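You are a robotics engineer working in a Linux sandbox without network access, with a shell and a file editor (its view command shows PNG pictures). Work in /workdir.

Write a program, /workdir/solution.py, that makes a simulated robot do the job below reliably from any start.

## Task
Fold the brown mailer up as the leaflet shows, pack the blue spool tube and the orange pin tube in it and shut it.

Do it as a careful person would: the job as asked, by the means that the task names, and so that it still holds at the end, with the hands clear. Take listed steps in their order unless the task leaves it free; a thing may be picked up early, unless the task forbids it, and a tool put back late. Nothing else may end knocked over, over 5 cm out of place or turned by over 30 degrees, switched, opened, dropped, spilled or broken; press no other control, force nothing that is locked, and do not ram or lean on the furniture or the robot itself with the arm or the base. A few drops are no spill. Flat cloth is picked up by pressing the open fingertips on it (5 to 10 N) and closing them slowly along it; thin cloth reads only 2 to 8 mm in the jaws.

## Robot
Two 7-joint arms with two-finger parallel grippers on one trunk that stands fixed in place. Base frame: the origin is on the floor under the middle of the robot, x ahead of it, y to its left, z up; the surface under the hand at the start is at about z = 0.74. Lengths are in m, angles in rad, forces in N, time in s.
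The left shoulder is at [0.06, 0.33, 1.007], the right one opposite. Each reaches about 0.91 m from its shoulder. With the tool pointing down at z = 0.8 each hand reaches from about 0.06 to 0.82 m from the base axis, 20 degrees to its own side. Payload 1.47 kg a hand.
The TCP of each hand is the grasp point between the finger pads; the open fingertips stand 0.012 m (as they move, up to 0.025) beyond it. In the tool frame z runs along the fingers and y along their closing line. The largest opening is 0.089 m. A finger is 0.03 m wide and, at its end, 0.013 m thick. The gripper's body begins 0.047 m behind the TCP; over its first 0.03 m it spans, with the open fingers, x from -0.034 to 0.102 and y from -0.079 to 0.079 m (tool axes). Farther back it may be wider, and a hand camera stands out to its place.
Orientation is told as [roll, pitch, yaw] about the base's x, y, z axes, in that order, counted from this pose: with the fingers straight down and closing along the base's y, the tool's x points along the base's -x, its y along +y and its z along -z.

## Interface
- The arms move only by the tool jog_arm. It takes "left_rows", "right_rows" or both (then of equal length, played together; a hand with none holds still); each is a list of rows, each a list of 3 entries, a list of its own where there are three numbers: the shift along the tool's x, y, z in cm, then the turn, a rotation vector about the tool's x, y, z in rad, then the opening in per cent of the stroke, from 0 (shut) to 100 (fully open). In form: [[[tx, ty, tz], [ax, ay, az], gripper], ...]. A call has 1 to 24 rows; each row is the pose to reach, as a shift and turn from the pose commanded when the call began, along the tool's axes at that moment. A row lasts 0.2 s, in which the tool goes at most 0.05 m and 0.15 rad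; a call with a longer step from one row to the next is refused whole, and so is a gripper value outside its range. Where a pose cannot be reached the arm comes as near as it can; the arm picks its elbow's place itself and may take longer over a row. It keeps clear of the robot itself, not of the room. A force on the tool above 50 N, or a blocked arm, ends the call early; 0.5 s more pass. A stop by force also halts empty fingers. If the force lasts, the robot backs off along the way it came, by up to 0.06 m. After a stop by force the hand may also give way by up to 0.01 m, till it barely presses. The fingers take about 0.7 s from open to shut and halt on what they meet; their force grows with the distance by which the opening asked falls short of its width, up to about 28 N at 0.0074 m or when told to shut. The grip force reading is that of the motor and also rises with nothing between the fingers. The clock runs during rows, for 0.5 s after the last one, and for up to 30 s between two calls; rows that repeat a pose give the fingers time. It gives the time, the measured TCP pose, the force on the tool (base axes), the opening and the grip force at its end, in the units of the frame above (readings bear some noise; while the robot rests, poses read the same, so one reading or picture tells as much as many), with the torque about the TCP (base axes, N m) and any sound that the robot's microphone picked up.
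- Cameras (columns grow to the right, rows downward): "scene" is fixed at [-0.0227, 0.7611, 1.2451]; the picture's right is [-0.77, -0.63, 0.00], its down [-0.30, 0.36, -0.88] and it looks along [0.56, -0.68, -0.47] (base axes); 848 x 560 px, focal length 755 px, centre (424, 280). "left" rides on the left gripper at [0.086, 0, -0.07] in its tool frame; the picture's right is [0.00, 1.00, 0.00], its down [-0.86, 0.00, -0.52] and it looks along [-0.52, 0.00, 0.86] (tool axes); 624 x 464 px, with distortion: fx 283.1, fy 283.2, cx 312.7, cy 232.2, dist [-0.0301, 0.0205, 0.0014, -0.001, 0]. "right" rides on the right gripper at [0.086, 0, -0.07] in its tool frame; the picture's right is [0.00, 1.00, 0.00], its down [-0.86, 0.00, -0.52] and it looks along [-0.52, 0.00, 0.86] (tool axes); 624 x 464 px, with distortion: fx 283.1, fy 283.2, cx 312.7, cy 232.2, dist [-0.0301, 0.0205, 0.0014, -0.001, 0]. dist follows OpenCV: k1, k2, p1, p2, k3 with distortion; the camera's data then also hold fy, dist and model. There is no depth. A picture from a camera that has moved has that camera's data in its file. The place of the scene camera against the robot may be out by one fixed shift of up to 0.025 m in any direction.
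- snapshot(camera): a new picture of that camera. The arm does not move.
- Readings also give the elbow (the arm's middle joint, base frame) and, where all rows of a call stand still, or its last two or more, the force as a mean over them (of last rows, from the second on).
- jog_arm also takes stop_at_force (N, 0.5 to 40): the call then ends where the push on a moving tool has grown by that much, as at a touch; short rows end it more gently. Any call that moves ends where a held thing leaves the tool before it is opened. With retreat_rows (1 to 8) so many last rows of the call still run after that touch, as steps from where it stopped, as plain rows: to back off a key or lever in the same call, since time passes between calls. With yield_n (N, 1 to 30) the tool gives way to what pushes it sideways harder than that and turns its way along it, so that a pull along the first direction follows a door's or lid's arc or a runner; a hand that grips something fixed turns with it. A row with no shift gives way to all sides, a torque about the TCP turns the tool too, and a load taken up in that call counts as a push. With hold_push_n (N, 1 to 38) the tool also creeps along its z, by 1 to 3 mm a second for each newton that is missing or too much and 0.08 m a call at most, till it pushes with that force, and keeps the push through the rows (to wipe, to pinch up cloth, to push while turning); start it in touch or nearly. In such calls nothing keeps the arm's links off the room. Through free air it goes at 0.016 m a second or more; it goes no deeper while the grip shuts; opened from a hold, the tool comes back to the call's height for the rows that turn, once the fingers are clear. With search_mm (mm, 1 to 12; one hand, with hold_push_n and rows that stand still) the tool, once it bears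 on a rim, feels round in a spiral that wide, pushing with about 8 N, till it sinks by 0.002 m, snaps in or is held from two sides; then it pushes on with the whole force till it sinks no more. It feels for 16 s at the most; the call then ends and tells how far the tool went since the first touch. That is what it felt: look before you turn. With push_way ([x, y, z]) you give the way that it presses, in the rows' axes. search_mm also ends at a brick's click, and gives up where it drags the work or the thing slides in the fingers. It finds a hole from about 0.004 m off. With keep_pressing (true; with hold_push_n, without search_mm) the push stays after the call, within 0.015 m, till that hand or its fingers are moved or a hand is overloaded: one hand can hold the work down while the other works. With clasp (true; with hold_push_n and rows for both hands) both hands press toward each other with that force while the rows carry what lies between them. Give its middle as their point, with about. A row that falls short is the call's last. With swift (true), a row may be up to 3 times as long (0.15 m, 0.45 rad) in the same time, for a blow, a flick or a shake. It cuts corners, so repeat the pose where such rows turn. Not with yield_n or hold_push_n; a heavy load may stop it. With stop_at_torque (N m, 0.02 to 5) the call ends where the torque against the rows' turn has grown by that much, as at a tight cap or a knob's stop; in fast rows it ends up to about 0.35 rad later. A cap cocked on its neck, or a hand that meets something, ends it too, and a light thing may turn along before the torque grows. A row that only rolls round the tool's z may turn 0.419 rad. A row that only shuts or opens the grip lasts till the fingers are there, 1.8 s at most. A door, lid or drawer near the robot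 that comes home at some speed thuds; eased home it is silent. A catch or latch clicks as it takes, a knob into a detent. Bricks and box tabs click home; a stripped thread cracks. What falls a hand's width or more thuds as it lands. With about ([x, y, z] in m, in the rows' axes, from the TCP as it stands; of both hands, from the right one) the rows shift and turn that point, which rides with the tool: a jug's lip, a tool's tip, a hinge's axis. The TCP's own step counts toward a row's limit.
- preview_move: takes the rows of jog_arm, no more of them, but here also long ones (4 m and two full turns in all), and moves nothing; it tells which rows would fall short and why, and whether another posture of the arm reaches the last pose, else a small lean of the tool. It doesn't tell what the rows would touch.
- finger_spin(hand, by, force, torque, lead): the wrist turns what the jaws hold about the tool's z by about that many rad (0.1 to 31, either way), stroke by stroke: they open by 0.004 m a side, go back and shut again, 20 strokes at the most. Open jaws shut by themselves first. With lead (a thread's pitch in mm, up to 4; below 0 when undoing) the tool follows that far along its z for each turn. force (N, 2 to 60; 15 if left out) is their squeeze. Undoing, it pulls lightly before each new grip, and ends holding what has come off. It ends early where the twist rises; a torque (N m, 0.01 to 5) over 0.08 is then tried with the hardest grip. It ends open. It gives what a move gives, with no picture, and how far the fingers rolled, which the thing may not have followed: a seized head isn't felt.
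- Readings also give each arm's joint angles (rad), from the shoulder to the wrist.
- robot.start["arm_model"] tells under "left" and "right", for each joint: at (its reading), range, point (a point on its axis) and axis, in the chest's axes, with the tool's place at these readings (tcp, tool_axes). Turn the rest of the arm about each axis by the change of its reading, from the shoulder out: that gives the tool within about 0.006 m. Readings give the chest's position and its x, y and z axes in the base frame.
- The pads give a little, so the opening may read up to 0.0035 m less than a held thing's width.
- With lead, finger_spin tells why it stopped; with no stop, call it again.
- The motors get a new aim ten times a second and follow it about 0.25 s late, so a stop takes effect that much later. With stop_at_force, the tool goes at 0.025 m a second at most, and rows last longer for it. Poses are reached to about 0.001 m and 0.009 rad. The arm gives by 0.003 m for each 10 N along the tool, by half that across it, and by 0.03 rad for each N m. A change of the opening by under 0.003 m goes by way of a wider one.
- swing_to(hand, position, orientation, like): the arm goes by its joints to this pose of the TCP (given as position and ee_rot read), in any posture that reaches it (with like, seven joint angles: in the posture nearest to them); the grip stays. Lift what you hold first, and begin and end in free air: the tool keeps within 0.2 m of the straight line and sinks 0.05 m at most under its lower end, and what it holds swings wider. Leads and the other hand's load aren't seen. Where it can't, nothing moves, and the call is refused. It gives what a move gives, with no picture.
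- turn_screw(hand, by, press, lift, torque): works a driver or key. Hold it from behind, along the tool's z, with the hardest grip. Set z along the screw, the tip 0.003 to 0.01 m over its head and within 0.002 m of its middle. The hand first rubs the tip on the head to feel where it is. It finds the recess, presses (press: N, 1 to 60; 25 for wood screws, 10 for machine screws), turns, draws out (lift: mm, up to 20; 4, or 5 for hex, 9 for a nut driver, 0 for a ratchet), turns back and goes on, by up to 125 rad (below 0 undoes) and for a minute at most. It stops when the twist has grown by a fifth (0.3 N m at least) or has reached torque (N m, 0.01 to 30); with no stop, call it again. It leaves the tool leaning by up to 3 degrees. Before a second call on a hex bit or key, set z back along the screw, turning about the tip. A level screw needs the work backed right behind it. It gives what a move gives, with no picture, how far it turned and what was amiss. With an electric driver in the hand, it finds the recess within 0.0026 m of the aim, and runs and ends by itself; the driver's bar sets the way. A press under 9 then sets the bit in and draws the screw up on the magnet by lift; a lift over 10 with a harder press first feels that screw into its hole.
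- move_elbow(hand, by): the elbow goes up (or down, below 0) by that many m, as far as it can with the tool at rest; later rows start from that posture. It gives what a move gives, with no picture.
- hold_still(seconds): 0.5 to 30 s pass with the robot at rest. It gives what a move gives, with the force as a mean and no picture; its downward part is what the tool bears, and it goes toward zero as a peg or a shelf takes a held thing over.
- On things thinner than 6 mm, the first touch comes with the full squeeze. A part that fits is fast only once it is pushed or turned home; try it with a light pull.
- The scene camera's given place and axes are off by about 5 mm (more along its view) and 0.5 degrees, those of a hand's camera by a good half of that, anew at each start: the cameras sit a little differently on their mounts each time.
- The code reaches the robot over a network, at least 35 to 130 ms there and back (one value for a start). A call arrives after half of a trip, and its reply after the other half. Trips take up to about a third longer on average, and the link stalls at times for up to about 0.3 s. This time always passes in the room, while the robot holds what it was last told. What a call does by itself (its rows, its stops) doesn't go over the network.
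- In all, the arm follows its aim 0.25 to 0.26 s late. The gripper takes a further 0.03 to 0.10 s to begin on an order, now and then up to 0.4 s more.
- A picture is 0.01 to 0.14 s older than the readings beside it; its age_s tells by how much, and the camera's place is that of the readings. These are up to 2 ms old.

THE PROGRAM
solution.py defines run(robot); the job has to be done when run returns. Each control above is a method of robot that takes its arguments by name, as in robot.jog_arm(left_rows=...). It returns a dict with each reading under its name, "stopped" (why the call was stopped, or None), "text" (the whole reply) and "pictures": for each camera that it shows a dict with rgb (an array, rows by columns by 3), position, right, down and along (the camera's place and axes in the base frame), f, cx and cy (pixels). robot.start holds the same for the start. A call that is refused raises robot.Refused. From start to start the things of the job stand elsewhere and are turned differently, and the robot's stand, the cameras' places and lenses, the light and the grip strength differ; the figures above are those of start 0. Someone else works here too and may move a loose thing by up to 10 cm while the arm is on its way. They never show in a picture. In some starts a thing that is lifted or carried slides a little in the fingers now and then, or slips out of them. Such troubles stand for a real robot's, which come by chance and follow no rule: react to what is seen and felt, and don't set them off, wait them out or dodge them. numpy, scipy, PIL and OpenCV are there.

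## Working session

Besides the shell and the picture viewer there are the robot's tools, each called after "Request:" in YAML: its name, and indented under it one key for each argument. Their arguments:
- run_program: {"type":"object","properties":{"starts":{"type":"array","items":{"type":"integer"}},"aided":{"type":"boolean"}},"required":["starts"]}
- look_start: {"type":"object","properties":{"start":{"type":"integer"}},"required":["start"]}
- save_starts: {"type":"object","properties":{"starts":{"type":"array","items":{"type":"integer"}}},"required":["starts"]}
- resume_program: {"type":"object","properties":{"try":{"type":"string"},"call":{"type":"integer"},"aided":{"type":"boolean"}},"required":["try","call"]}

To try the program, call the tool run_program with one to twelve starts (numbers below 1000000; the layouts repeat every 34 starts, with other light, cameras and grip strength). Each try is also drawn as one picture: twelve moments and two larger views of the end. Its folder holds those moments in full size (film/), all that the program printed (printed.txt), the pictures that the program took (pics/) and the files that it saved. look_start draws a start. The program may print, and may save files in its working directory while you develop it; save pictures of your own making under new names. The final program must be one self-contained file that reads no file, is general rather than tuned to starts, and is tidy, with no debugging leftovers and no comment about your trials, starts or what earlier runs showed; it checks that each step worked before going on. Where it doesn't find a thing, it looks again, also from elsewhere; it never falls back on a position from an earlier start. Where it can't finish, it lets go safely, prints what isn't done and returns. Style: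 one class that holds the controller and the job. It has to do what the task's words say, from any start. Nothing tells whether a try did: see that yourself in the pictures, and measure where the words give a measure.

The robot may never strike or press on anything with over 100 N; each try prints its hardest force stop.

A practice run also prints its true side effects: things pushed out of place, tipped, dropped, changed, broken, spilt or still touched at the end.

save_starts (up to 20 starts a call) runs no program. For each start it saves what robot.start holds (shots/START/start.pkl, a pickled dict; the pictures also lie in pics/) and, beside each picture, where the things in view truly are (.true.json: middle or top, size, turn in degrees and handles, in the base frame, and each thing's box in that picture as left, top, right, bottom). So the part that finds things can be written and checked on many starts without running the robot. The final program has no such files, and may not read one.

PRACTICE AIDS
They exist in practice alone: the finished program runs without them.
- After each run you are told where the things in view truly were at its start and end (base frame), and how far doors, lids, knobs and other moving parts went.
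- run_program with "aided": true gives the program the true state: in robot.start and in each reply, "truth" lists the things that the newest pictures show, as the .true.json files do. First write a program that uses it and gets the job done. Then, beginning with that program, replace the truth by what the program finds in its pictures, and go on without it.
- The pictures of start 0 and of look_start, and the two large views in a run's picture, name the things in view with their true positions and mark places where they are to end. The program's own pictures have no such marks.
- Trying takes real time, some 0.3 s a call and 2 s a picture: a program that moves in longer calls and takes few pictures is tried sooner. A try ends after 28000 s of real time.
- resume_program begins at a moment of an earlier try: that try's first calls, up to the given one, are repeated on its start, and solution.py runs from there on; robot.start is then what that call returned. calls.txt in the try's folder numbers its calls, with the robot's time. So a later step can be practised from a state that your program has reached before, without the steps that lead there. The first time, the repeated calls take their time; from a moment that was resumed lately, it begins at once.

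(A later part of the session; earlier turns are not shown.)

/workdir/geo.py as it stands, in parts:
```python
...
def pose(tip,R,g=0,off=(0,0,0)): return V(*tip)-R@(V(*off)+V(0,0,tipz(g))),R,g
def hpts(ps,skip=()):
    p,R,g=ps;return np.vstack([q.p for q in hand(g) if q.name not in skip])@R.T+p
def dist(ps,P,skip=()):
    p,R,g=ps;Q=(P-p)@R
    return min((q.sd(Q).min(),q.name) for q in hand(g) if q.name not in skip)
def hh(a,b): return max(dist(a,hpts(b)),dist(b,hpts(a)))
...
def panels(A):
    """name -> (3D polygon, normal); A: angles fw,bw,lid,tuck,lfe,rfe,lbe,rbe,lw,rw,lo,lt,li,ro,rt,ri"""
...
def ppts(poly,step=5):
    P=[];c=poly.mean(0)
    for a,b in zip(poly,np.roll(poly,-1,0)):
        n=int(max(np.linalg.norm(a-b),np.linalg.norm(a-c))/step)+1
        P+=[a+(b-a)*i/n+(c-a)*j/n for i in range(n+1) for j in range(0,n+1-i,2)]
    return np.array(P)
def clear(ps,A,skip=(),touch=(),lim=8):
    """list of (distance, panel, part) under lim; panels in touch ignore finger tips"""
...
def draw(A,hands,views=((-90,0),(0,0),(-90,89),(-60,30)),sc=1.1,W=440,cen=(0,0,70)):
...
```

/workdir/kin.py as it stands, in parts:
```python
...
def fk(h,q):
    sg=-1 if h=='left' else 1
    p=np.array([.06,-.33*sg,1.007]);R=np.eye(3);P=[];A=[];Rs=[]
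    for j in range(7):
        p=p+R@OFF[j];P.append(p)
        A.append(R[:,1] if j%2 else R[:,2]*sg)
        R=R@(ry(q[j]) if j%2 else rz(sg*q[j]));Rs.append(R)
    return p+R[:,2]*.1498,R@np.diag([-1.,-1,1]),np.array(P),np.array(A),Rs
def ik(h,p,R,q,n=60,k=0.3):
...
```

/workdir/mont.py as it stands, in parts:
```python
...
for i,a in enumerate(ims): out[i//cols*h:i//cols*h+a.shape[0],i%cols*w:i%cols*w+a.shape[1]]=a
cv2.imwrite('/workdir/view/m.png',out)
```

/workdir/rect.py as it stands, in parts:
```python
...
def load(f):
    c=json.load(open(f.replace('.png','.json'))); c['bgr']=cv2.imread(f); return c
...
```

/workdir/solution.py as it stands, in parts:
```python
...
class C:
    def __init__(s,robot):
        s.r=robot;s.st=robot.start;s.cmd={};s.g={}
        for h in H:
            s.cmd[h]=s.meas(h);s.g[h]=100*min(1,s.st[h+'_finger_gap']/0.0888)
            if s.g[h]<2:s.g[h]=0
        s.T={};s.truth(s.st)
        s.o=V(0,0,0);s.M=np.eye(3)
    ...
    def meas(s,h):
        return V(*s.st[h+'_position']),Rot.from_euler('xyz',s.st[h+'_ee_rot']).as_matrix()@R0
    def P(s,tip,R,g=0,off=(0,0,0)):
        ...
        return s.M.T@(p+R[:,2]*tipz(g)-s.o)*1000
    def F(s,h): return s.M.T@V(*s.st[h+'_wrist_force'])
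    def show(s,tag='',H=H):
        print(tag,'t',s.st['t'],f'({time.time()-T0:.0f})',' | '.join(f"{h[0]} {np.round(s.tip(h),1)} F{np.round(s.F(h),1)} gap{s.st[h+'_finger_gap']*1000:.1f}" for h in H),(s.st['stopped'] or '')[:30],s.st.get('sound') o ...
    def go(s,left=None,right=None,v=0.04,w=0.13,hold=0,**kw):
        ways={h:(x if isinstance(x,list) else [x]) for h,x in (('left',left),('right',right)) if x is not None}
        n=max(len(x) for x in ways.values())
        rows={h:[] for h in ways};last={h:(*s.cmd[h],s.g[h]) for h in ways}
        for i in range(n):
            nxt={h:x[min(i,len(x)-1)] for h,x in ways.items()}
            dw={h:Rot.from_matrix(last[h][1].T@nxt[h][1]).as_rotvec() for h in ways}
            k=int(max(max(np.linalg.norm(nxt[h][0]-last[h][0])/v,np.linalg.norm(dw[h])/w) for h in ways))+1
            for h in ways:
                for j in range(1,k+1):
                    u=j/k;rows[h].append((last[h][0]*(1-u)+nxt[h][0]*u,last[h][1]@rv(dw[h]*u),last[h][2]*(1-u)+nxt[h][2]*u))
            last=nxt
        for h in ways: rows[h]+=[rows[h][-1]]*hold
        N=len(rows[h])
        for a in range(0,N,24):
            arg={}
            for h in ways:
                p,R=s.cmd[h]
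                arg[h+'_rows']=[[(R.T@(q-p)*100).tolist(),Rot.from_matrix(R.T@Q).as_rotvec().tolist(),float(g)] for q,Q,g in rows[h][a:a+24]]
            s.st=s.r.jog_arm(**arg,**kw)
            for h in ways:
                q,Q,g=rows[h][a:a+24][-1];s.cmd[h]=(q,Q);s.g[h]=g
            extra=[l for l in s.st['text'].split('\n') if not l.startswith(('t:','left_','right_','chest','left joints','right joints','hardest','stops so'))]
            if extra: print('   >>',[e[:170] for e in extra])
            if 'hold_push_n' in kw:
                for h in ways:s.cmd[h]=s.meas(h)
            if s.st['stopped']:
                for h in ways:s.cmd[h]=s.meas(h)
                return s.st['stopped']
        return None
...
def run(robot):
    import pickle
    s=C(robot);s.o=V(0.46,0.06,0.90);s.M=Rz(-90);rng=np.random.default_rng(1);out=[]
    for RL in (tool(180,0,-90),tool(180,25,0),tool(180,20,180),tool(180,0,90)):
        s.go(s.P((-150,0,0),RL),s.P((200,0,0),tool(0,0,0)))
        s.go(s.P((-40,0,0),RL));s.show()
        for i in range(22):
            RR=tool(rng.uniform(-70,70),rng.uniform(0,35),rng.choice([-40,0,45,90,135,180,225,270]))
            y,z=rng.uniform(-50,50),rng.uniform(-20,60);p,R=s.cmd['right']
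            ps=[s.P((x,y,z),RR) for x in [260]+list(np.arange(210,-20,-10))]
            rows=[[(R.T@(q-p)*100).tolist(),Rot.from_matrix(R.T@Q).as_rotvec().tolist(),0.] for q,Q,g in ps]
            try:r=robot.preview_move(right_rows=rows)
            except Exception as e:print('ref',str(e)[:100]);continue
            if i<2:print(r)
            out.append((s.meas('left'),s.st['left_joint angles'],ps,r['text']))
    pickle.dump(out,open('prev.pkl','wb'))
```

Request:
run_program:
  starts: [25]

```text
start 25: the program ran to its end; ended at 28 s after 97 calls; force stops 0; side effects: none; picture: runs/022_start25/film.png
truly, at the start (base frame, m): brown mailer middle [0.514, -0.014, 0.741], turned -81.0 degrees; blue spool tube middle [0.513, 0.349, 0.753], turned -176.0 degrees; brown mailer inside top [0.518, -0.013, 0.743], turned -81.0 degrees; orange pin tube middle [0.488, -0.274, 0.753], turned 28.0 degrees; brown mailer left inner wall middle [0.485, 0.166, 0.741], turned to -0.0 degrees (shut 90.0, open 0.0); brown mailer left wall top middle [0.49, 0.135, 0.741], turned to -0.0 degrees (shut 90.0, open 0.0); brown mailer left back ear middle [0.576, 0.105, 0.741], turned to 0.0 degrees (shut 90.0, open 0.0); brown mailer left outer wall middle [0.495, 0.102, 0.741], turned to -0.0 degrees (shut 90.0, open 0.0); brown mailer left lid wing middle [0.657, 0.109, 0.741], turned to 0.0 degrees (shut 90.0, open 0.0); brown mailer right front ear middle [0.453, -0.133, 0.741], turned to -0.0 degrees (shut 90.0, open 0.0); brown mailer right wall top middle [0.539, -0.163, 0.741], turned to -0.0 degrees (shut 90.0, open 0.0); brown mailer right outer wall middle [0.534, -0.131, 0.741], turned to -0.0 degrees (shut 90.0, open 0.0); brown mailer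 right inner wall middle [0.544, -0.195, 0.741], turned to -0.0 degrees (shut 90.0, open 0.0); brown mailer front wall middle [0.435, -0.027, 0.741], turned to 0.0 degrees (shut 90.0, open 0.0); brown mailer left front ear middle [0.419, 0.079, 0.741], turned to -0.0 degrees (shut 90.0, open 0.0); brown mailer back wall middle [0.595, -0.001, 0.741], turned to -0.0 degrees (shut 90.0, open 0.0)
truly, at the end (base frame, m): brown mailer middle [0.514, -0.014, 0.741], turned -81.0 degrees; blue spool tube middle [0.513, 0.349, 0.753], turned -176.0 degrees; brown mailer inside top [0.518, -0.013, 0.743], turned -81.0 degrees; orange pin tube middle [0.488, -0.274, 0.753], turned 28.0 degrees; brown mailer left outer wall middle [0.495, 0.102, 0.741], turned to -0.0 degrees (shut 90.0, open 0.0); brown mailer left wall top middle [0.49, 0.135, 0.741], turned to -0.0 degrees (shut 90.0, open 0.0); brown mailer left front ear middle [0.419, 0.079, 0.741], turned to -0.0 degrees (shut 90.0, open 0.0); brown mailer left inner wall middle [0.485, 0.166, 0.741], turned to -0.0 degrees (shut 90.0, open 0.0); brown mailer right front ear middle [0.453, -0.133, 0.741], turned to -0.0 degrees (shut 90.0, open 0.0); brown mailer right outer wall middle [0.534, -0.131, 0.741], turned to -0.0 degrees (shut 90.0, open 0.0); brown mailer left back ear middle [0.576, 0.105, 0.741], turned to 0.0 degrees (shut 90.0, open 0.0); brown mailer right wall top middle [0.539, -0.163, 0.741], turned to -0.0 degrees (shut 90.0, open 0.0); brown mailer right inner wall middle [0.544, -0.195, 0.741], turned to -0.0 degrees (shut 90.0, open 0.0); brown mailer front wall middle [0.435, -0.027, 0.741], turned to 0.0 degrees (shut 90.0, open 0.0); brown mailer back wall middle [0.595, -0.001, 0.741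], turned to -0.0 degrees (shut 90.0, open 0.0); brown mailer right back ear middle [0.61, -0.107, 0.741], turned to 0.0 degrees (shut 90.0, open 0.0)
truly, parts that move: brown mailer left inner wall turns from 90 (shut) to 0 (open) degrees: -0 at the start, -0 to -0 on the way, -0 at the end; brown mailer left wall top turns from 90 (shut) to 0 (open) degrees: -0 at the start, -0 to -0 on the way, -0 at the end; brown mailer left back ear turns from 90 (shut) to 0 (open) degrees: 0 at the start, 0 to 0 on the way, 0 at the end; brown mailer left outer wall turns from 90 (shut) to 0 (open) degrees: -0 at the start, -0 to -0 on the way, -0 at the end; brown mailer left lid wing turns from 90 (shut) to 0 (open) degrees: 0 at the start, 0 to 0 on the way, 0 at the end; brown mailer right front ear turns from 90 (shut) to 0 (open) degrees: -0 at the start, -0 to -0 on the way, -0 at the end; brown mailer right wall top turns from 90 (shut) to 0 (open) degrees: -0 at the start, -0 to -0 on the way, -0 at the end; brown mailer right outer wall turns from 90 (shut) to 0 (open) degrees: -0 at the start, -0 to -0 on the way, -0 at the end
```

```bash
cd /workdir && D=$(ls -dt runs/* | head -1); cut -c1-900 $D/log.txt | head -12
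```

```text
   >> ['right hand out of reach, approached as far as the arm can: row 12 (row 12: joint 7 at its end (1 is at the shoulder); short by 0.01 m and 0.122 rad)']
 t 4.4 (7) l [-44.    8.4   4.8] F[ 0.3 -0.2  0.2] gap0.0 | r [205.3  -5.7  17.3] F[ 0.3  0.3 -0.5] gap6.3  
{'stopped': None, 'text': 'every row is in reach', 'every row is in reach': '', 'pictures': {}}
{'stopped': None, 'text': 'right hand would fall short: row 1, 2, 3, 4, 5, 6, 7, 8, 9, 10, 11, 12, 13 (row 1: joint 2, 7 at its end (1 is at the shoulder); short by 0.064 m and 0.454 rad; another posture of the arm reaches the last pose)', 'right hand would fall short': 'row 1, 2, 3, 4, 5, 6, 7, 8, 9, 10, 11, 12, 13 (row 1: joint 2, 7 at its end (1 is at the shoulder); short by 0.064 m and 0.454 rad; another posture of the arm reaches the last pose)', 'pictures': {}}
 t 10.8 (31) l [-43.3   9.9   4.5] F[-1.2  0.1  0.7] gap0.0 | r [205.5  -5.6  17.7] F[-0.8  0.7  0. ] gap0.0  
{'stopped': None, 'text': 'right hand would fall short: row 1, 2, 3, 4, 5, 6, 7, 8, 9, 10, 11, 12, 13, 14, 15, 16, 17, 18, 19, 20, 21, 22, 23, 24 (row 1: joint 7 at its end (1 is at the shoulder); short by 0.084 m and 0.384 rad; another posture of the arm reaches the last pose)', 'right hand would fall short': 'row 1, 2, 3, 4, 5, 6, 7, 8, 9, 10, 11, 12, 13, 14, 15, 16, 17, 18, 19, 20, 21, 22, 23, 24 (row 1: joint 7 at its end (1 is at the shoulder); short by 0.084 m and 0.384 rad; another posture of the arm reaches the last pose)', 'pictures': {}}
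{'stopped': None, 'text': 'right hand would fall short: row 1, 2, 3, 4, 5, 6, 7, 8, 9, 10, 11, 12, 13, 14, 15, 16, 17, 18, 19, 20, 21, 22, 23, 24 (row 1: joint 7 at its end (1 is at the shoulder); short by 0.064 m and 1.571 rad; another posture of the arm reaches the last pose)', 'right hand would fall short': 'row 1, 2, 3, 4, 5, 6, 7, 8, 9, 10, 11, 12, 13, 14, 15, 16, 17, 18, 19, 20, 21, 22, 23, 24 (row 1: joint 7 at its end (1 is at the shoulder); short by 0.064 m and 1.571 rad; another posture of the arm reaches the last pose)', 'pictures': {}}
 t 20.1 (58) l [-42.8   9.9   4.5] F[-0.1  0.5  0. ] gap0.0 | r [205.6  -5.5  17.6] F[ 0.   0.  -0.5] gap0.0  
{'stopped': None, 'text': 'every row is in reach', 'every row is in reach': '', 'pictures': {}}
{'stopped': None, 'text': 'right hand would fall short: row 1, 2, 3, 4, 5, 6, 7, 8, 9, 10, 11, 12, 13, 14, 15, 16, 17, 18, 19, 20, 21, 22, 23, 24 (row 1: joint 7 at its end (1 is at the shoulder); short by 0.08 m and 2.391 rad; another posture of the arm reaches the last pose)', 'right hand would fall short': 'row 1, 2, 3, 4, 5, 6, 7, 8, 9, 10, 11, 12, 13, 14, 15, 16, 17, 18, 19, 20, 21, 22, 23, 24 (row 1: joint 7 at its end (1 is at the shoulder); short by 0.08 m and 2.391 rad; another posture of the arm reaches the last pose)', 'pictures': {}}
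 t 26.4 (73) l [-43.2   8.    5.5] F[-0.1  0.8  0.4] gap0.0 | r [205.6  -5.6  17.7] F[ 0.2  0.5 -0.6] gap0.0  
{'stopped': None, 'text': 'right hand would fall short: row 1, 2, 3, 4, 5, 6, 7, 8, 9, 10, 11, 12, 13, 14, 15, 16, 17, 18, 19, 20, 21, 22, 23, 24 (row 1: joint 7 at its end (1 is at the shoulder); short by 0.069 m and 3.142 rad; no clear posture reaches the last pose from here; it does with the tool turned by [0.454, 0.262, 0.0] rad about the base axes)', 'right hand would fall short': 'row 1, 2, 3, 4, 5, 6, 7, 8, 9, 10, 11, 12, 13, 14, 15, 16, 17, 18, 19, 20, 21, 22, 23, 24 (row 1: joint 7 at its end (1 is at the shoulder); short by 0.069 m and 3.142 rad; no clear posture reaches the last pose from here; it does with the tool turned by [0.454, 0.262, 0.0] rad about the base axes)', 'pictures': {}}
```

```bash
cd /workdir && cat > core1.py <<'EOF'
import numpy as np,time
T0=time.time()
from scipy.spatial.transform import Rotation as Rot
R0=np.diag([-1.,1.,-1.])
def rv(v): return Rot.from_rotvec(np.asarray(v,float)).as_matrix()
def Rx(d): return rv([np.radians(d),0,0])
def Ry(d): return rv([0,np.radians(d),0])
def Rz(d): return rv([0,0,np.radians(d)])
def V(*a): return np.array(a,float)
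def sin(d): return np.sin(np.radians(d))
def cos(d): return np.cos(np.radians(d))
def tipz(gap): return 12+55*(np.sqrt(1-((gap/2-8.94)/55)**2)-0.7643)
def rot(lean,spin): return rv(np.radians([-lean[1],lean[0],0]))@Rz(spin-180)@R0
def P(tip,lean,spin,gap=0,off=(0,0,0)):
    """pose vector: finger tip (mm), lean of the body (deg, x and y), camera azimuth, gap (mm)"""
    return np.r_[V(*tip)-rot(lean,spin)@V(*off),lean,spin,gap]
W=Rz(90)
H=('left','right')
np.set_printoptions(suppress=True,linewidth=200)
_f=open('log.txt','w')
def print(*a):
    _f.write(' '.join(str(x) for x in a)+'\n');_f.flush()
class Stop(Exception):pass
class C:
    def __init__(s,robot):
        s.r=robot;s.st=robot.start;s.at={};s.T={};s.truth(s.st);s.o=V(0,0,0);s.yaw=0
        for h,k in zip(H,(1,-1)):
            q=s.st[h+'_joint angles'];d=W@(V(*s.st[h+'_position'])-V(.06,.33*k,0))
            s.at[h]=s.meas(h,np.degrees(np.arctan2(d[1],d[0])+k*q[6]))
            if s.at[h][6]<2:s.at[h][6]=0
    def truth(s,st):
        t=st.get('truth') or []
        if isinstance(t,dict):t=t.get('things',[])
        new={x['name'].replace('brown mailer ',''):x for x in t};s.T.update(new);return new
    def where(s,n='brown mailer'):
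        m=s.T[n];return W@(V(*m['centre'])-V(0,0,.74))*1000,(m['yaw']+270)%360-180
    def frame(s):
        s.o,s.yaw=s.where();s.o[2]=0
    def snap(s,cam='scene',tag=''):
        r=s.r.snapshot(camera=cam);n=s.truth(r)
        ab=lambda k:''.join(w[0] for w in k.split())
        m=n.get('brown mailer')
        if m:p,y=s.where();m=np.round(Rz(-s.yaw)@(p-s.o)),y-s.yaw,m.get('tilt')
        print('  SNAP',tag,cam[0],m,' '.join(f"{ab(k)}={x['now']:.0f}" for k,x in sorted(n.items()) if 'now' in x and abs(x['now'])>1.5))
        return r
    def meas(s,h,near=None):
        R=W@Rot.from_euler('xyz',s.st[h+'_ee_rot']).as_matrix()@R0;gap=min(88.8,1000*s.st[h+'_finger_gap'])
        p=W@(V(*s.st[h+'_position'])-V(0,0,.74))*1000+R[:,2]*tipz(gap)
        u=-R[:,2];n=np.hypot(u[0],u[1]);lean=u[:2]/max(n,1e-9)*np.degrees(np.arctan2(n,u[2]))
        x=rv(np.radians([lean[1],-lean[0],0]))@R[:,0];near=s.at[h][5] if near is None else near
        return np.r_[p,lean,near+(np.degrees(np.arctan2(x[1],x[0]))-near+180)%360-180,gap]
    def world(s,a):
        M=Rz(s.yaw);return np.r_[s.o+M@a[:3],M[:2,:2]@a[3:5],a[5]+s.yaw,a[6]]
    def local(s,a):
        M=Rz(-s.yaw);return np.r_[M@(a[:3]-s.o),M[:2,:2]@a[3:5],a[5]-s.yaw,a[6]]
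    def now(s,h): return s.local(s.meas(h))
    def cmd(s,h): return s.local(s.at[h])
    def F(s,h): return Rz(-s.yaw)@W@V(*s.st[h+'_wrist_force'])
    def show(s,tag='',H=H):
        print(tag,'t',s.st['t'],f'({time.time()-T0:.0f})',' | '.join(f"{h[0]} {np.round(s.now(h)[:3],1)} F{np.round(s.F(h),1)}"+(f" gap{s.now(h)[6]:.1f}" if s.now(h)[6]>.8 else '') for h in H),(s.st['stopped'] or '')[:40],s.st.get('sound') or '')
    def tcp(s,a):
        R=rot(a[3:5],a[5]);return a[:3]-R[:,2]*tipz(a[6]),R
    def rows(s,h,L):
        p,R=s.tcp(s.at[h]);out=[]
        for a in L:
            q,Q=s.tcp(a);out.append([(R.T@(q-p)/10).tolist(),Rot.from_matrix(R.T@Q).as_rotvec().tolist(),float(np.clip(a[6]/.888,0,100))])
        return out
    def go(s,left=None,right=None,v=40,w=7.5,hold=0,soft=False,**kw):
        ways={h:[s.world(a) for a in (x if isinstance(x,list) else [x])] for h,x in (('left',left),('right',right)) if x is not None}
        rows={h:[] for h in ways};last={h:s.at[h] for h in ways}
        for i in range(max(map(len,ways.values()))):
            nxt={h:x[min(i,len(x)-1)] for h,x in ways.items()};k=1
            for h in ways:
                (p,R),(q,Q)=s.tcp(last[h]),s.tcp(nxt[h]);d=nxt[h]-last[h]
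                k=max(k,int(max(np.linalg.norm(q-p)/v,np.linalg.norm(d[:3])/v,(np.linalg.norm(d[3:5])**2+d[5]**2)**.5/w,abs(d[6])/25))+1)
            for h in ways:rows[h]+=[last[h]+(nxt[h]-last[h])*j/k for j in range(1,k+1)]
            last=nxt
        for h in ways: rows[h]+=[rows[h][-1]]*hold
        for a in range(0,len(rows[h]),24):
            s.st=s.r.jog_arm(**{h+'_rows':s.rows(h,rows[h][a:a+24]) for h in ways},**kw)
            for h in ways:s.at[h]=rows[h][a:a+24][-1]
            extra=[l for l in s.st['text'].split('\n') if not l.startswith(('t:','left_','right_','chest','left joints','right joints','hardest','stops so'))]
            if extra: print('   >>',[e[:170] for e in extra])
            short=any('out of reach' in e for e in extra)
            if 'hold_push_n' in kw or s.st['stopped'] or short:
                for h in ways:s.at[h]=np.r_[s.meas(h)[:6],s.at[h][6]]
            if s.st['stopped'] or short:
                if not soft:s.show('STOP');s.snap();raise Stop
                return s.st['stopped'] or 'short'
def run(robot):
    s=C(robot)
    try:job(s)
    except Stop:pass
EOF
cat > e9.py <<'EOF'
def job(s):
    import pickle
    s.o=V(-60,460,160);rng=np.random.default_rng(1);out=[]
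    for L in (((0,0),90),((-25,0),0),((-20,0),180),((0,15),-40)):
        s.go(P((-150,0,0),*L),P((200,0,0),(0,0),135))
        s.go(P((-40,0,0),*L));s.show()
        for i in range(25):
            a=rng.uniform(-70,70);t=rng.uniform(0,25);sp=rng.choice([0,45,90,135,180,225,260])
            y,z=rng.uniform(-50,50),rng.uniform(-20,60)
            ps=[s.world(P((x,y,z),(t*cos(a),t*sin(a)),sp)) for x in [260]+list(np.arange(190,-40,-10))]
            try:r=s.r.preview_move(right_rows=s.rows('right',ps))
            except Exception as e:print('ref',str(e)[:100]);continue
            out.append((s.meas('left'),s.st['left_joint angles'],ps,r['text']))
    pickle.dump(out,open('prev.pkl','wb'))
EOF
cat core1.py e9.py > solution.py
```

```text
(no output)
```

Request:
run_program:
  starts: [25]

```text
start 25: the program ran to its end; ended at 39 s after 110 calls; force stops 0; side effects: none; picture: runs/023_start25/film.png
truly, at the start (base frame, m): brown mailer middle [0.514, -0.014, 0.741], turned -81.0 degrees; blue spool tube middle [0.513, 0.349, 0.753], turned -176.0 degrees; brown mailer inside top [0.518, -0.013, 0.743], turned -81.0 degrees; orange pin tube middle [0.488, -0.274, 0.753], turned 28.0 degrees; brown mailer left inner wall middle [0.485, 0.166, 0.741], turned to -0.0 degrees (shut 90.0, open 0.0); brown mailer left wall top middle [0.49, 0.135, 0.741], turned to -0.0 degrees (shut 90.0, open 0.0); brown mailer left back ear middle [0.576, 0.105, 0.741], turned to 0.0 degrees (shut 90.0, open 0.0); brown mailer left outer wall middle [0.495, 0.102, 0.741], turned to -0.0 degrees (shut 90.0, open 0.0); brown mailer left lid wing middle [0.657, 0.109, 0.741], turned to 0.0 degrees (shut 90.0, open 0.0); brown mailer right front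 ear middle [0.453, -0.133, 0.741], turned to -0.0 degrees (shut 90.0, open 0.0); brown mailer right wall top middle [0.539, -0.163, 0.741], turned to -0.0 degrees (shut 90.0, open 0.0); brown mailer right outer wall middle [0.534, -0.131, 0.741], turned to -0.0 degrees (shut 90.0, open 0.0); brown mailer right inner wall middle [0.544, -0.195, 0.741], turned to -0.0 degrees (shut 90.0, open 0.0); brown mailer front wall middle [0.435, -0.027, 0.741], turned to 0.0 degrees (shut 90.0, open 0.0); brown mailer left front ear middle [0.419, 0.079, 0.741], turned to -0.0 degrees (shut 90.0, open 0.0); brown mailer back wall middle [0.595, -0.001, 0.741], turned to -0.0 degrees (shut 90.0, open 0.0)
truly, at the end (base frame, m): brown mailer middle [0.514, -0.014, 0.741], turned -81.0 degrees; blue spool tube middle [0.513, 0.349, 0.753], turned -176.0 degrees; brown mailer inside top [0.518, -0.013, 0.743], turned -81.0 degrees; orange pin tube middle [0.488, -0.274, 0.753], turned 28.0 degrees; brown mailer right front ear middle [0.453, -0.133, 0.741], turned to -0.0 degrees (shut 90.0, open 0.0); brown mailer left outer wall middle [0.495, 0.102, 0.741], turned to -0.0 degrees (shut 90.0, open 0.0); brown mailer left wall top middle [0.49, 0.135, 0.741], turned to -0.0 degrees (shut 90.0, open 0.0); brown mailer left front ear middle [0.419, 0.079, 0.741], turned to -0.0 degrees (shut 90.0, open 0.0); brown mailer left inner wall middle [0.485, 0.166, 0.741], turned to -0.0 degrees (shut 90.0, open 0.0); brown mailer right outer wall middle [0.534, -0.131, 0.741], turned to -0.0 degrees (shut 90.0, open 0.0); brown mailer right wall top middle [0.539, -0.163, 0.741], turned to -0.0 degrees (shut 90.0, open 0.0); brown mailer right inner wall middle [0.544, -0.195, 0.741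], turned to -0.0 degrees (shut 90.0, open 0.0); brown mailer left back ear middle [0.576, 0.105, 0.741], turned to 0.0 degrees (shut 90.0, open 0.0); brown mailer front wall middle [0.435, -0.027, 0.741], turned to 0.0 degrees (shut 90.0, open 0.0); brown mailer right back ear middle [0.61, -0.107, 0.741], turned to 0.0 degrees (shut 90.0, open 0.0); brown mailer back wall middle [0.595, -0.001, 0.741], turned to -0.0 degrees (shut 90.0, open 0.0)
truly, parts that move: brown mailer left inner wall turns from 90 (shut) to 0 (open) degrees: -0 at the start, -0 to -0 on the way, -0 at the end; brown mailer left wall top turns from 90 (shut) to 0 (open) degrees: -0 at the start, -0 to -0 on the way, -0 at the end; brown mailer left back ear turns from 90 (shut) to 0 (open) degrees: 0 at the start, 0 to 0 on the way, 0 at the end; brown mailer left outer wall turns from 90 (shut) to 0 (open) degrees: -0 at the start, -0 to -0 on the way, -0 at the end; brown mailer left lid wing turns from 90 (shut) to 0 (open) degrees: 0 at the start, 0 to 0 on the way, 0 at the end; brown mailer right front ear turns from 90 (shut) to 0 (open) degrees: -0 at the start, -0 to -0 on the way, -0 at the end; brown mailer right wall top turns from 90 (shut) to 0 (open) degrees: -0 at the start, -0 to -0 on the way, -0 at the end; brown mailer right outer wall turns from 90 (shut) to 0 (open) degrees: -0 at the start, -0 to -0 on the way, -0 at the end
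```

```bash
cd /workdir && D=$(ls -dt runs/* | head -1); cut -c1-300 $D/log.txt | head -12; cat >> geo.py <<'EOF'
def rot(lean,spin): return rv(np.radians([-lean[1],lean[0],0]))@Rz(spin-180)@R0
def P(tip,lean,spin,gap=0,off=(0,0,0)): return np.r_[V(*tip)-rot(lean,spin)@V(*off),lean,spin,gap]
def ps(a):
    R=rot(a[3:5],a[5]);g=a[6]/.888;return a[:3]-R[:,2]*tipz(g),R,g
EOF
python3 - $D <<'EOF'
import pickle,sys,re
from geo import *
o=pickle.load(open(sys.argv[1]+'/prev.pkl','rb'))
r=[]
for L,q,pl,t in o:
    m=re.search(r'\(row (\d+): ([^;]*)',t)
    if not m: r.append(('ok',round(hh(ps(L),ps(pl[-1]))[0])));continue
    k=int(m.group(1));d=hh(ps(L),ps(pl[k-1]));r.append((m.group(2)[-14:],k,round(d[0]),d[1]))
import collections
for x in sorted(r,key=lambda x:(x[0],x[-2] if len(x)>2 else x[1])):print(x,end=' ')
print(o[1][3])
EOF
```

```text
 t 7.4 (12) l [-41.2  -0.5   0.5] F[ 0.2 -0.4  0. ] | r [200.6  -0.2  -0. ] F[-0.3  0.6 -0.3]  
 t 14.3 (55) l [-41.4  -0.3  -0.7] F[ 0.7  0.3 -0.2] | r [200.8   0.    0.2] F[-0.4  0.2  0.7]  
 t 25.5 (82) l [-41.    0.7   0. ] F[ 0.2 -0.6  0.6] | r [200.4   0.1   0.2] F[ 0.3 -0.3 -0.5]  
 t 37.0 (115) l [-38.6   0.8  -0.5] F[ 0.2  0.5 -0.2] | r [200.4   0.1   0.2] F[ 0.3 -0.7  0.4]  
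(' the other arm', 24, -33, 'body') (' the other arm', 24, -33, 'body') (' the other arm', 20, -33, 'body') (' the other arm', 19, -33, 'body') (' the other arm', 24, -32, 'body') (' the other arm', 17, -32, 'body') (' the other arm', 22, -31, 'body') (' the other arm', 21, -31, 'body') (' the other arm', 23, -30, 'body') (' the other arm', 20, -29, 'body') (' the other arm', 22, -28, 'body') (' the other arm', 18, -28, 'body') (' the other arm', 16, -27, 'body') (' the other arm', 19, -27, 'body') (' the other arm', 18, -26, 'body') (' the other arm', 23, -25, 'body') (' the other arm', 23, -25, 'body') (' the other arm', 16, -24, 'body') (' the other arm', 24, -24, 'body') (' the other arm', 22, -23, 'body') (' the other arm', 16, -22, 'body') (' the other arm', 20, -21, 'body') (' the other arm', 17, -20, 'body') (' the other arm', 19, -20, 'body') (' the other arm', 20, -19, 'body') (' the other arm', 18, -18, 'body') (' the other arm', 21, -17, 'body') (' the other arm', 20, -17, 'body') (' the other arm', 22, -17, 'body') (' the other arm', 16, -17, 'body') (' the other arm', 20, -17, 'body') (' the other arm', 18, -16, 'body') (' the other arm', 18, -16, 'body') (' the other arm', 16, -16, 'body') (' the other arm', 20, -16, 'body') (' the other arm', 18, -15, 'body') (' the other arm', 24, -15, 'body') (' the other arm', 19, -15, 'body') (' the other arm', 16, -14, 'body') (' the other arm', 21, -14, 'motor') (' the other arm', 24, -14, 'motor') (' the other arm', 23, -13, 'wrist') (' the other arm', 21, -13, 'body') (' the other arm', 18, -12, 'body') (' the other arm', 18, -12, 'body') (' the other arm', 18, -11, 'body') (' the other arm', 18, -11, 'cam') (' the other arm', 17, -11, 'body') (' the other arm', 18, -10, 'body') (' the other arm', 20, -10, 'body')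 (' the other arm', 16, -10, 'cam') (' the other arm', 19, -8, 'body') (' the other arm', 16, -7, 'knuckle') (' the other arm', 16, -6, 'motor') (' the other arm', 17, -6, 'cam') (' the other arm', 20, -5, 'cam') (' the other arm', 19, -3, 'brk') (' the other arm', 15, -2, 'body') ('ok', -35) ('ok', -33) ('ok', -33) ('ok', -33) ('ok', -31) ('ok', -31) ('ok', -30) ('ok', -29) ('ok', -29) ('ok', -28) ('ok', -28) ('ok', -23) ('ok', -23) ('ok', -23) ('ok', -22) ('ok', -21) ('ok', -21) ('ok', -20) ('ok', -20) ('ok', -20) ('ok', -20) ('ok', -20) ('ok', -20) ('ok', -17) ('ok', -17) ('ok', -15) ('ok', -15) ('ok', -14) ('ok', -13) ('ok', -13) ('ok', -12) ('ok', -12) ('ok', -11) ('ok', -11) ('ok', -10) ('ok', -10) ('ok', -8) ('ok', -7) ('ok', -5) ('ok', -4) ('ok', -4) ('ok', -3) right hand would fall short: row 22, 23, 24 (row 22: the arm would meet the other arm; short by 0.008 m and 0.0 rad; no clear posture reaches the last pose from here; it does with the tool turned by [0.192, -0.175, -0.052] rad about the base axes)
```

```bash
cd /workdir
cat >> core1.py <<'EOF'
def touch(pt,n,lean,spin,gap=0,deep=0):
    """pose with the finger tips against the plane through pt with normal n"""
    R=rot(lean,spin);m=R.T@V(*n);G=gap/2
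    d=14.2*abs(m[0])+max((G+7)*abs(m[1]),(G+12.7)*abs(m[1])+5*m[2])
    return np.r_[V(*pt)+V(*n)*(d-deep),lean,spin,gap]
def up(a,z): return a+V(0,0,z,0,0,0,0)
def by(a,x=0,y=0,z=0): return a+V(x,y,z,0,0,0,0)
EOF
cat > steps.py <<'EOF'
UP=(0,0,1)
def drag(s,X,Y):
    for it in range(3):
        s.frame();e=V(X,Y,0)-s.o
        if np.linalg.norm(e)<3 and abs(s.yaw)<1.5:break
        L,R=P((-120,0,3),(0,0),90),P((120,0,3),(0,0),90)
        s.go(up(L,12),up(R,12),hold=1)
        s.go(up(L,-6),up(R,-6),v=6,hold=1)
        s.o=s.o+1.2*e;s.yaw*=-0.2
        s.go(up(L,-6),up(R,-6),v=8,w=2.5,hold=1);s.go(up(L,25),up(R,25));s.snap('left','drag')
    s.frame()
def hook(pivot,L,a,d,x=35,lean=27,bite=0):
    u,n,f=V(0,-cos(a),sin(a)),V(0,-sin(a),-cos(a)),V(0,-sin(lean),cos(lean))
    E=V(x,pivot,1.5)+(L-bite)*u+1.5*n
    return P(E-d*(f if a<90-lean else u),(0,-lean),270,off=(-14.2,0,0))
def B1(s):
    Hd=touch((15,85,3),UP,(-14,24),120);h0=hook(51.5,161.4,0,14)
    s.A={};s.go([up(Hd,40),up(Hd,8)],[by(h0,0,-12,50),by(h0,0,-12,0)],hold=1)
    s.go(up(Hd,-10),v=6,hold=1);s.show('hold')
    s.go(right=hook(51.5,161.4,0,14,bite=3),v=6,hold=1);s.show('bite')
    for A in ((5,10,15,20,30),(40,50,60,70,80,90,100)):
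        s.A={'plate':A[-1]};s.go(right=[hook(51.5,161.4,a,min(28,14+max(0,a-15)*.4),bite=3) for a in A],v=20,hold=1);s.show(A[-1]);s.snap('right')
    s.A={'plate':45};s.go(right=[hook(51.5,161.4,a,28) for a in (85,70,55,40,35)]+[by(hook(51.5,161.4,35,28),20,-30,0)]);s.snap('right','rel')
def B2(s):
    lean,sp=(-14,24),120;Hd=s.cmd('left');R=s.cmd('right')
    at=lambda a:touch(V(5,51.5-42*cos(a)+1.5*sin(a),1.5+42*sin(a)+1.5*cos(a)),(0,sin(a),cos(a)),lean,sp)
    s.go([up(Hd,25),by(at(45),0,8,8)],[by(R,0,-20,0)]);s.snap('left')
    s.A={'bw':45};s.go([at(a) for a in (45,30,15,0)],v=8);s.go(up(at(0),-10),v=6,hold=1);s.show('down');s.snap('left')
def F(s):
    s.frame();h0=hook(-51.5,58.4,0,14)
    s.go(right=[by(h0,0,-15,50),by(h0,0,-12,0)],hold=1)
    s.go(right=hook(-51.5,58.4,0,14,bite=5),v=6,hold=1);s.show('bite')
    s.A={'bw':45,'fw':140};s.go(right=[hook(-51.5,58.4,a,14,bite=max(0,6-a/10)) for a in (10,20,30,45,60,75,90,105,120,135,145)],v=12,hold=2);s.show('over');s.snap('right')
    s.A={'bw':45,'fw':73};s.go(right=[hook(-51.5,58.4,a,14) for a in (120,95,70)]+[by(hook(-51.5,58.4,65,14),0,-10,10),by(hook(-51.5,58.4,65,14),30,-10,50)]);s.snap('right','rel')
EOF
cat > dry.py <<'EOF'
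import sys,numpy as np,geo,kin,cv2,builtins
src=open('core1.py').read().replace("_f=open('log.txt','w')","import sys;_f=sys.stdout")+open('steps.py').read()
exec(src)
class D(C):
    def __init__(s,L,R,A={}):
        s.o=V(0,0,0);s.yaw=0;s.at={'left':L,'right':R};s.A=A;s.n=0;s.ims=[];s.q={};s.T={};s.st={'text':'','t':0};s.pic=()
    def frame(s):pass
    def snap(s,*a,**k):pass
    def show(s,tag='',*a):print('--',tag)
    def meas(s,h,near=None):return s.at[h]
    def F(s,h):return V(0,0,0)
    def arm(s,h,a,Y):
        p,R=s.tcp(a);p=W.T@(p+V(X0,Y,0))/1000+V(0,0,.74);R=W.T@R;k=1 if h=='left' else -1
        d=W@(p-V(.06,.33*k,0));c=np.degrees(np.arctan2(d[1],d[0]))
        q=s.q.get((h,Y),[k*np.radians(c-90),0,0,1.5,0,1.3,k*np.radians(a[5]-c)]);q,e=kin.ik(h,p,R,q,k=.15);s.q[h,Y]=q
        Pj=kin.fk(h,q)[2];w=''
        if e>.002:w+=f' {h[0]}{Y} REACH {e*1000:.0f} q{np.round(q,1)}'
        elif abs(q[6])>2.85 or q[3]>2.75:w+=f' {h[0]}{Y} q{np.round(q,1)}'
        if h=='right' and Pj[:,1].min()<-.37:w+=f' wall{Pj[:,1].min():.2f}'
        return w
    def go(s,left=None,right=None,**kw):
        ways={h:(x if isinstance(x,list) else [x]) for h,x in (('left',left),('right',right)) if x is not None};hh=(99,'');w=''
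        for i in range(max(map(len,ways.values()))):
            old=dict(s.at)
            for h,x in ways.items():s.at[h]=x[min(i,len(x)-1)]
            for u in (.33,.66,1):
                a={h:old[h]+(s.at[h]-old[h])*u for h in H};hh=min(hh,geo.hh(geo.ps(a['left']),geo.ps(a['right'])))
                ww=''.join(s.arm(h,a[h],Y) for h in ways for Y in (412,480));w=ww or w
        s.n+=1;A=dict(s.A)
        if 'plate' in A:
            A['bw']=A['plate'];M=Rx(-A['plate']);c=V(0,51.5,1.5);pose=lambda h:(M.T@(geo.ps(s.at[h])[0]-c)+c,M.T@geo.ps(s.at[h])[1],s.at[h][6]/.888)
        else:pose=lambda h:geo.ps(s.at[h])
        print(s.n,f'hh {hh[0]:.0f} {hh[1]}' if hh[0]<25 else '',' '.join(h[0]+str([x for x in geo.clear(pose(h),A,touch=list(geo.panels(A)),lim=5) if not('plate' in A and x[1]=='table')][:3]) for h in H).replace("'",'').replace('np.float64',''),w)
        if s.n in s.pic:s.ims.append(geo.draw(A,[pose(h) for h in H],W=380,sc=.85));cv2.imwrite('view/m.png',np.vstack(s.ims))
X0=-40
exec(sys.argv[1])
EOF
python3 dry.py "s=D(P((-120,0,28),(0,0),90),P((120,0,28),(0,0),90));B1(s);B2(s);F(s)"
```

```text
1  l[] r[] 
2  l[] r[] 
-- hold
3  l[] r[] 
-- bite
4  l[] r[] 
-- 30
5 hh 18 motor l[((-1.6), fw, motor), ((1.7), base, body)] r[] 
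-- 100
6  l[] r[] 
7  l[] r[] 
8  l[((-8.5), lid, cam), ((-0.3), lw, cam)] r[] 
9  l[((-3.6), lid, cam), ((1.0), lw, cam)] r[] 
-- down
10  l[((-3.6), lid, cam), ((1.0), lw, cam)] r[] 
11  l[((-3.6), lid, cam), ((1.0), lw, cam)] r[] 
-- bite
12  l[((-3.6), lid, cam), ((1.0), lw, cam)] r[] 
-- over
13  l[((-3.6), lid, cam), ((1.0), lw, cam)] r[] 
```

```bash
cd /workdir && cat >> dry.py <<'EOF'
EOF
cat > opt.py <<'EOF'
import sys;sys.argv=[sys.argv[0],'pass']
exec(open('dry.py').read())
def search(h,states,lx=range(-50,51,10),ly=range(-30,31,10),spins=None,top=6,cap=30,maxlean=56):
    """states: (fn(lean,spin)->pose, A, other pose or None)"""
    s=D(None,None);res=[];pre=[]
    for f,A,o in states:
        A=dict(A);pl=A.pop('plate',None)
        if pl is not None:A['bw']=pl
        Pn=np.vstack([geo.ppts(p,8) for p,n in geo.panels(A).values()])
        if pl is not None:c=V(0,51.5,1.5);Pn=(Pn-c)@Rx(-pl).T+c
        pre.append((f,Pn,None if o is None else geo.hpts(geo.ps(o))[::3]))
    for x in lx:
      for y in ly:
        if np.hypot(x,y)>maxlean:continue
        for sp in spins or (range(-90,211,30) if h=='left' else range(0,271,30)):
            m=(cap,'')
            for i,(f,Pn,O) in enumerate(pre):
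                a=f((x,y),sp);p=geo.ps(a);near=lambda Q:Q[np.linalg.norm(Q-p[0],axis=1)<330]
                d=geo.dist(p,near(Pn),('tip','finger'));m=min(m,(d[0]-1.5,f'{i} card {d[1]}'))
                m=min(m,(geo.hpts(p,('tip','finger'))[:,2].min(),f'{i} table'))
                if O is not None:d=geo.dist(p,O);m=min(m,(d[0],f'{i} hand {d[1]}'))
                if m[0]<0:break
            res.append((round(m[0]-0.05*np.hypot(x,y),1),(x,y),sp,m[1]))
    res.sort(reverse=True);k=0
    for r in res[:60]:
        s.q={};w=''.join(s.arm(h,f(r[1],r[2]),Y) for f,_,_ in pre for Y in (412,480))
        if 'REACH' not in w:
            print(r,w[:60]);k+=1
            if k>=top:break
EOF
cat > /tmp/o.py <<'EOF'
exec(open('opt.py').read())
print('B1 holder');search('left',[(lambda l,s:touch((15,90,3),UP,l,s),{'plate':100},hook(51.5,161.4,100,28))],range(-30,11,10),range(15,41,5))
print('F holder');search('left',[(lambda l,s:touch((0,14,3),UP,l,s),{'bw':45,'fw':143},hook(-51.5,58.4,145,14)),(lambda l,s:touch((0,14,3),UP,l,s),{'bw':50},None)],range(-30,11,10),range(0,31,5))
EOF
time python3 /tmp/o.py
```

```text
B1 holder
(np.float64(12.1), (-10, 35), 90, '0 card cam') 
(np.float64(12.0), (-10, 35), 120, '0 card cam') 
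(np.float64(12.0), (-10, 35), 60, '0 card motor') 
(np.float64(11.8), (-20, 35), 60, '0 card knuckle') 
(np.float64(11.2), (0, 30), 90, '0 card motor') 
(np.float64(10.4), (-10, 30), 90, '0 card motor') 
F holder
(np.float64(9.5), (-20, 0), 150, '0 hand motor') 
(np.float64(7.1), (-10, 10), 150, '1 card knuckle') 
(np.float64(6.7), (-10, 10), -30, '0 hand cam') 
(np.float64(6.4), (-20, 5), 150, '1 card cam') 
(np.float64(5.5), (-10, 5), 60, '1 card cam') 
(np.float64(5.5), (-20, 5), 60, '1 card cam') 
real	0m8.319s
user	0m7.790s
sys	0m0.740s
```

```bash
cd /workdir && python3 - <<'EOF'
s=open('steps.py').read()
s=s.replace("Hd=touch((15,85,3),UP,(-14,24),120)","Hd=touch((15,88,3),UP,(-10,30),100)")
s=s.replace("lean,sp=(-14,24),120;Hd","Hd")
s=s.replace("touch(V(5,51.5-42*cos(a)+1.5*sin(a),1.5+42*sin(a)+1.5*cos(a)),(0,sin(a),cos(a)),lean,sp)","touch(V(0,51.5-38*cos(a)+1.5*sin(a),1.5+38*sin(a)+1.5*cos(a)),(0,sin(a),cos(a)),(-20+a*.22,2+a*.6),150-a*1.1)")
open('steps.py','w').write(s)
EOF
python3 dry.py "s=D(P((-120,0,28),(0,0),90),P((120,0,28),(0,0),90));B1(s);B2(s);F(s)"
cat > j.py <<'EOF'
def job(s):
    drag(s,-40,412);s.r.hold_still(seconds=.5);B1(s);B2(s);F(s);s.snap()
EOF
cat core1.py steps.py j.py > solution.py
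```

```text
1  l[] r[] 
2  l[] r[] 
-- hold
3  l[] r[] 
-- bite
4  l[] r[] 
-- 30
5 hh 24 motor l[] r[] 
-- 100
6  l[] r[] 
7  l[] r[] 
8  l[] r[] 
9  l[] r[] 
-- down
10  l[] r[] 
11  l[] r[] 
-- bite
12 hh 11 body l[((-1.3), fw, finger)] r[] 
-- over
13 hh 12 body l[] r[] 
```

Request:
run_program:
  starts: [25]
  aided: true

```text
start 25: the program ran to its end; ended at 53 s after 34 calls; force stops 0; side effects: sample box is still touched; picture: runs/024_start25/film.png
truly, at the start (base frame, m): brown mailer middle [0.514, -0.014, 0.741], turned -81.0 degrees; blue spool tube middle [0.513, 0.349, 0.753], turned -176.0 degrees; brown mailer inside top [0.518, -0.013, 0.743], turned -81.0 degrees; orange pin tube middle [0.488, -0.274, 0.753], turned 28.0 degrees; brown mailer left inner wall middle [0.485, 0.166, 0.741], turned to -0.0 degrees (shut 90.0, open 0.0); brown mailer left wall top middle [0.49, 0.135, 0.741], turned to -0.0 degrees (shut 90.0, open 0.0); brown mailer left back ear middle [0.576, 0.105, 0.741], turned to 0.0 degrees (shut 90.0, open 0.0); brown mailer left outer wall middle [0.495, 0.102, 0.741], turned to -0.0 degrees (shut 90.0, open 0.0); brown mailer left lid wing middle [0.657, 0.109, 0.741], turned to 0.0 degrees (shut 90.0, open 0.0); brown mailer right front ear middle [0.453, -0.133, 0.741], turned to -0.0 degrees (shut 90.0, open 0.0); brown mailer right wall top middle [0.539, -0.163, 0.741], turned to -0.0 degrees (shut 90.0, open 0.0); brown mailer right outer wall middle [0.534, -0.131, 0.741], turned to -0.0 degrees (shut 90.0, open 0.0); brown mailer right inner wall middle [0.544, -0.195, 0.741], turned to -0.0 degrees (shut 90.0, open 0.0); brown mailer front wall middle [0.435, -0.027,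 0.741], turned to 0.0 degrees (shut 90.0, open 0.0); brown mailer left front ear middle [0.419, 0.079, 0.741], turned to -0.0 degrees (shut 90.0, open 0.0); brown mailer back wall middle [0.595, -0.001, 0.741], turned to -0.0 degrees (shut 90.0, open 0.0)
truly, at the end (base frame, m): brown mailer middle [0.423, 0.037, 0.741], turned -86.0 degrees; blue spool tube middle [0.513, 0.349, 0.753], turned -176.0 degrees; brown mailer inside top [0.427, 0.037, 0.743], turned -86.0 degrees; orange pin tube middle [0.488, -0.274, 0.753], turned 28.0 degrees; brown mailer back wall middle [0.497, 0.042, 0.76], turned to 39.5 degrees (shut 90.0, open 0.0); brown mailer front wall middle [0.358, 0.033, 0.768], turned to 63.5 degrees (shut 90.0, open 0.0); brown mailer right front ear middle [0.366, -0.074, 0.767], turned to 0.1 degrees (shut 90.0, open 0.0); brown mailer left outer wall middle [0.414, 0.155, 0.742], turned to 0.8 degrees (shut 90.0, open 0.0); brown mailer left back ear middle [0.488, 0.149, 0.759], turned to 0.2 degrees (shut 90.0, open 0.0); brown mailer left front ear middle [0.351, 0.14, 0.767], turned to 0.1 degrees (shut 90.0, open 0.0); brown mailer lid middle [0.558, 0.047, 0.811], turned to 0.2 degrees (shut 90.0, open 0.0); brown mailer right outer wall middle [0.431, -0.081, 0.742], turned to 0.4 degrees (shut 90.0, open 0.0); brown mailer right back ear middle [0.503, -0.065, 0.759], turned to 0.2 degrees (shut 90.0, open 0.0); brown mailer left wall top middle [0.412, 0.188, 0.742], turned to 0.7 degrees (shut 90.0, open 0.0); brown mailer left lid wing middle [0.551, 0.145, 0.811], turned to 0.3 degrees (shut 90.0, open 0.0); brown mailer right wall top middle [0.433, -0.113, 0.742], turned to 0.5 degrees (shut 90.0, open 0.0)
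truly, parts that move: brown mailer left inner wall turns from 90 (shut) to 0 (open) degrees: -0 at the start, -0 to -0 on the way, -0 at the end; brown mailer left wall top turns from 90 (shut) to 0 (open) degrees: -0 at the start, -0 to 0.8 on the way, 0.7 at the end; brown mailer left back ear turns from 90 (shut) to 0 (open) degrees: 0 at the start, 0 to 0.2 on the way, 0.2 at the end; brown mailer left outer wall turns from 90 (shut) to 0 (open) degrees: -0 at the start, -0.1 to 0.8 on the way, 0.8 at the end; brown mailer left lid wing turns from 90 (shut) to 0 (open) degrees: 0 at the start, 0 to 0.3 on the way, 0.3 at the end; brown mailer right front ear turns from 90 (shut) to 0 (open) degrees: -0 at the start, -0 to 0.1 on the way, 0.1 at the end; brown mailer right wall top turns from 90 (shut) to 0 (open) degrees: -0 at the start, -0 to 0.7 on the way, 0.5 at the end; brown mailer right outer wall turns from 90 (shut) to 0 (open) degrees: -0 at the start, -0.1 to 0.4 on the way, 0.4 at the end
```

```bash
cd /workdir && cat $(ls -dt runs/* | head -1)/log.txt
```

```text
  SNAP drag l (array([10., 23.,  2.]), 3.8, 0) 
  SNAP drag l (array([1., 2., 2.]), 1.4, 0) 
hold t 28.6 (70) l [16.3 89.1 10.4] F[-5.6 -4.4 16.7] | r [  36.  -128.5  -18.7] F[ 0.7 -0.   0. ]  
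bite t 30.0 (73) l [16.9 90.3 10.3] F[-1.3 -0.2 16.4] | r [  35.1 -114.5  -18.7] F[ 1.  -2.8  0.2]  
30 t 32.0 (80) l [17.1 90.4 11. ] F[-2.3 -0.5 17. ] | r [ 35.1 -90.9  55.6] F[ 0.2 -2.4 -0.8]  
  SNAP  r (array([ 2.,  8., 30.]), 0.0, 27) bw=22 fw=6 l=5
100 t 35.7 (91) l [16.8 90.5 10.5] F[-1.  -0.4 15.5] | r [ 36.   59.  123.5] F[ 0.1 -1.5 -0.3]  
  SNAP  r (array([ 2., 62., 54.]), 0.0, 99) bw=97 fw=4 l=2
  SNAP rel r (array([ 2., 17., 38.]), 0.0, 44) bw=44
  SNAP  l (array([ 1., 16., 37.]), 0.0, 43) bw=43
down t 44.0 (115) l [ 1.5 14.2  7.2] F[-4.9 -7.3 22.6] | r [  55.5 -130.8   62.5] F[ 0.   0.4 -0.1]  
  SNAP  l (array([2., 1., 1.]), 0.0, 0) bw=40
bite t 47.0 (127) l [ 0.  16.1  7.1] F[-2.2 -1.9 19.9] | r [  35.9 -113.5  -19.2] F[ 1.7 -4.3  0. ]  
over t 50.8 (138) l [-0.9 19.9  7.1] F[-2.4  5.1 16.5] | r [ 32.6 -32.5  29.9] F[  6.4 -14.4  23.1]  
  SNAP  r (array([0., 8., 1.]), 3.0, 0) bw=40 fw=124
  SNAP rel r (array([0., 8., 1.]), 3.0, 0) bw=40 fw=64
  SNAP  s (array([0., 8., 1.]), 3.0, 0) bw=40 fw=64
```

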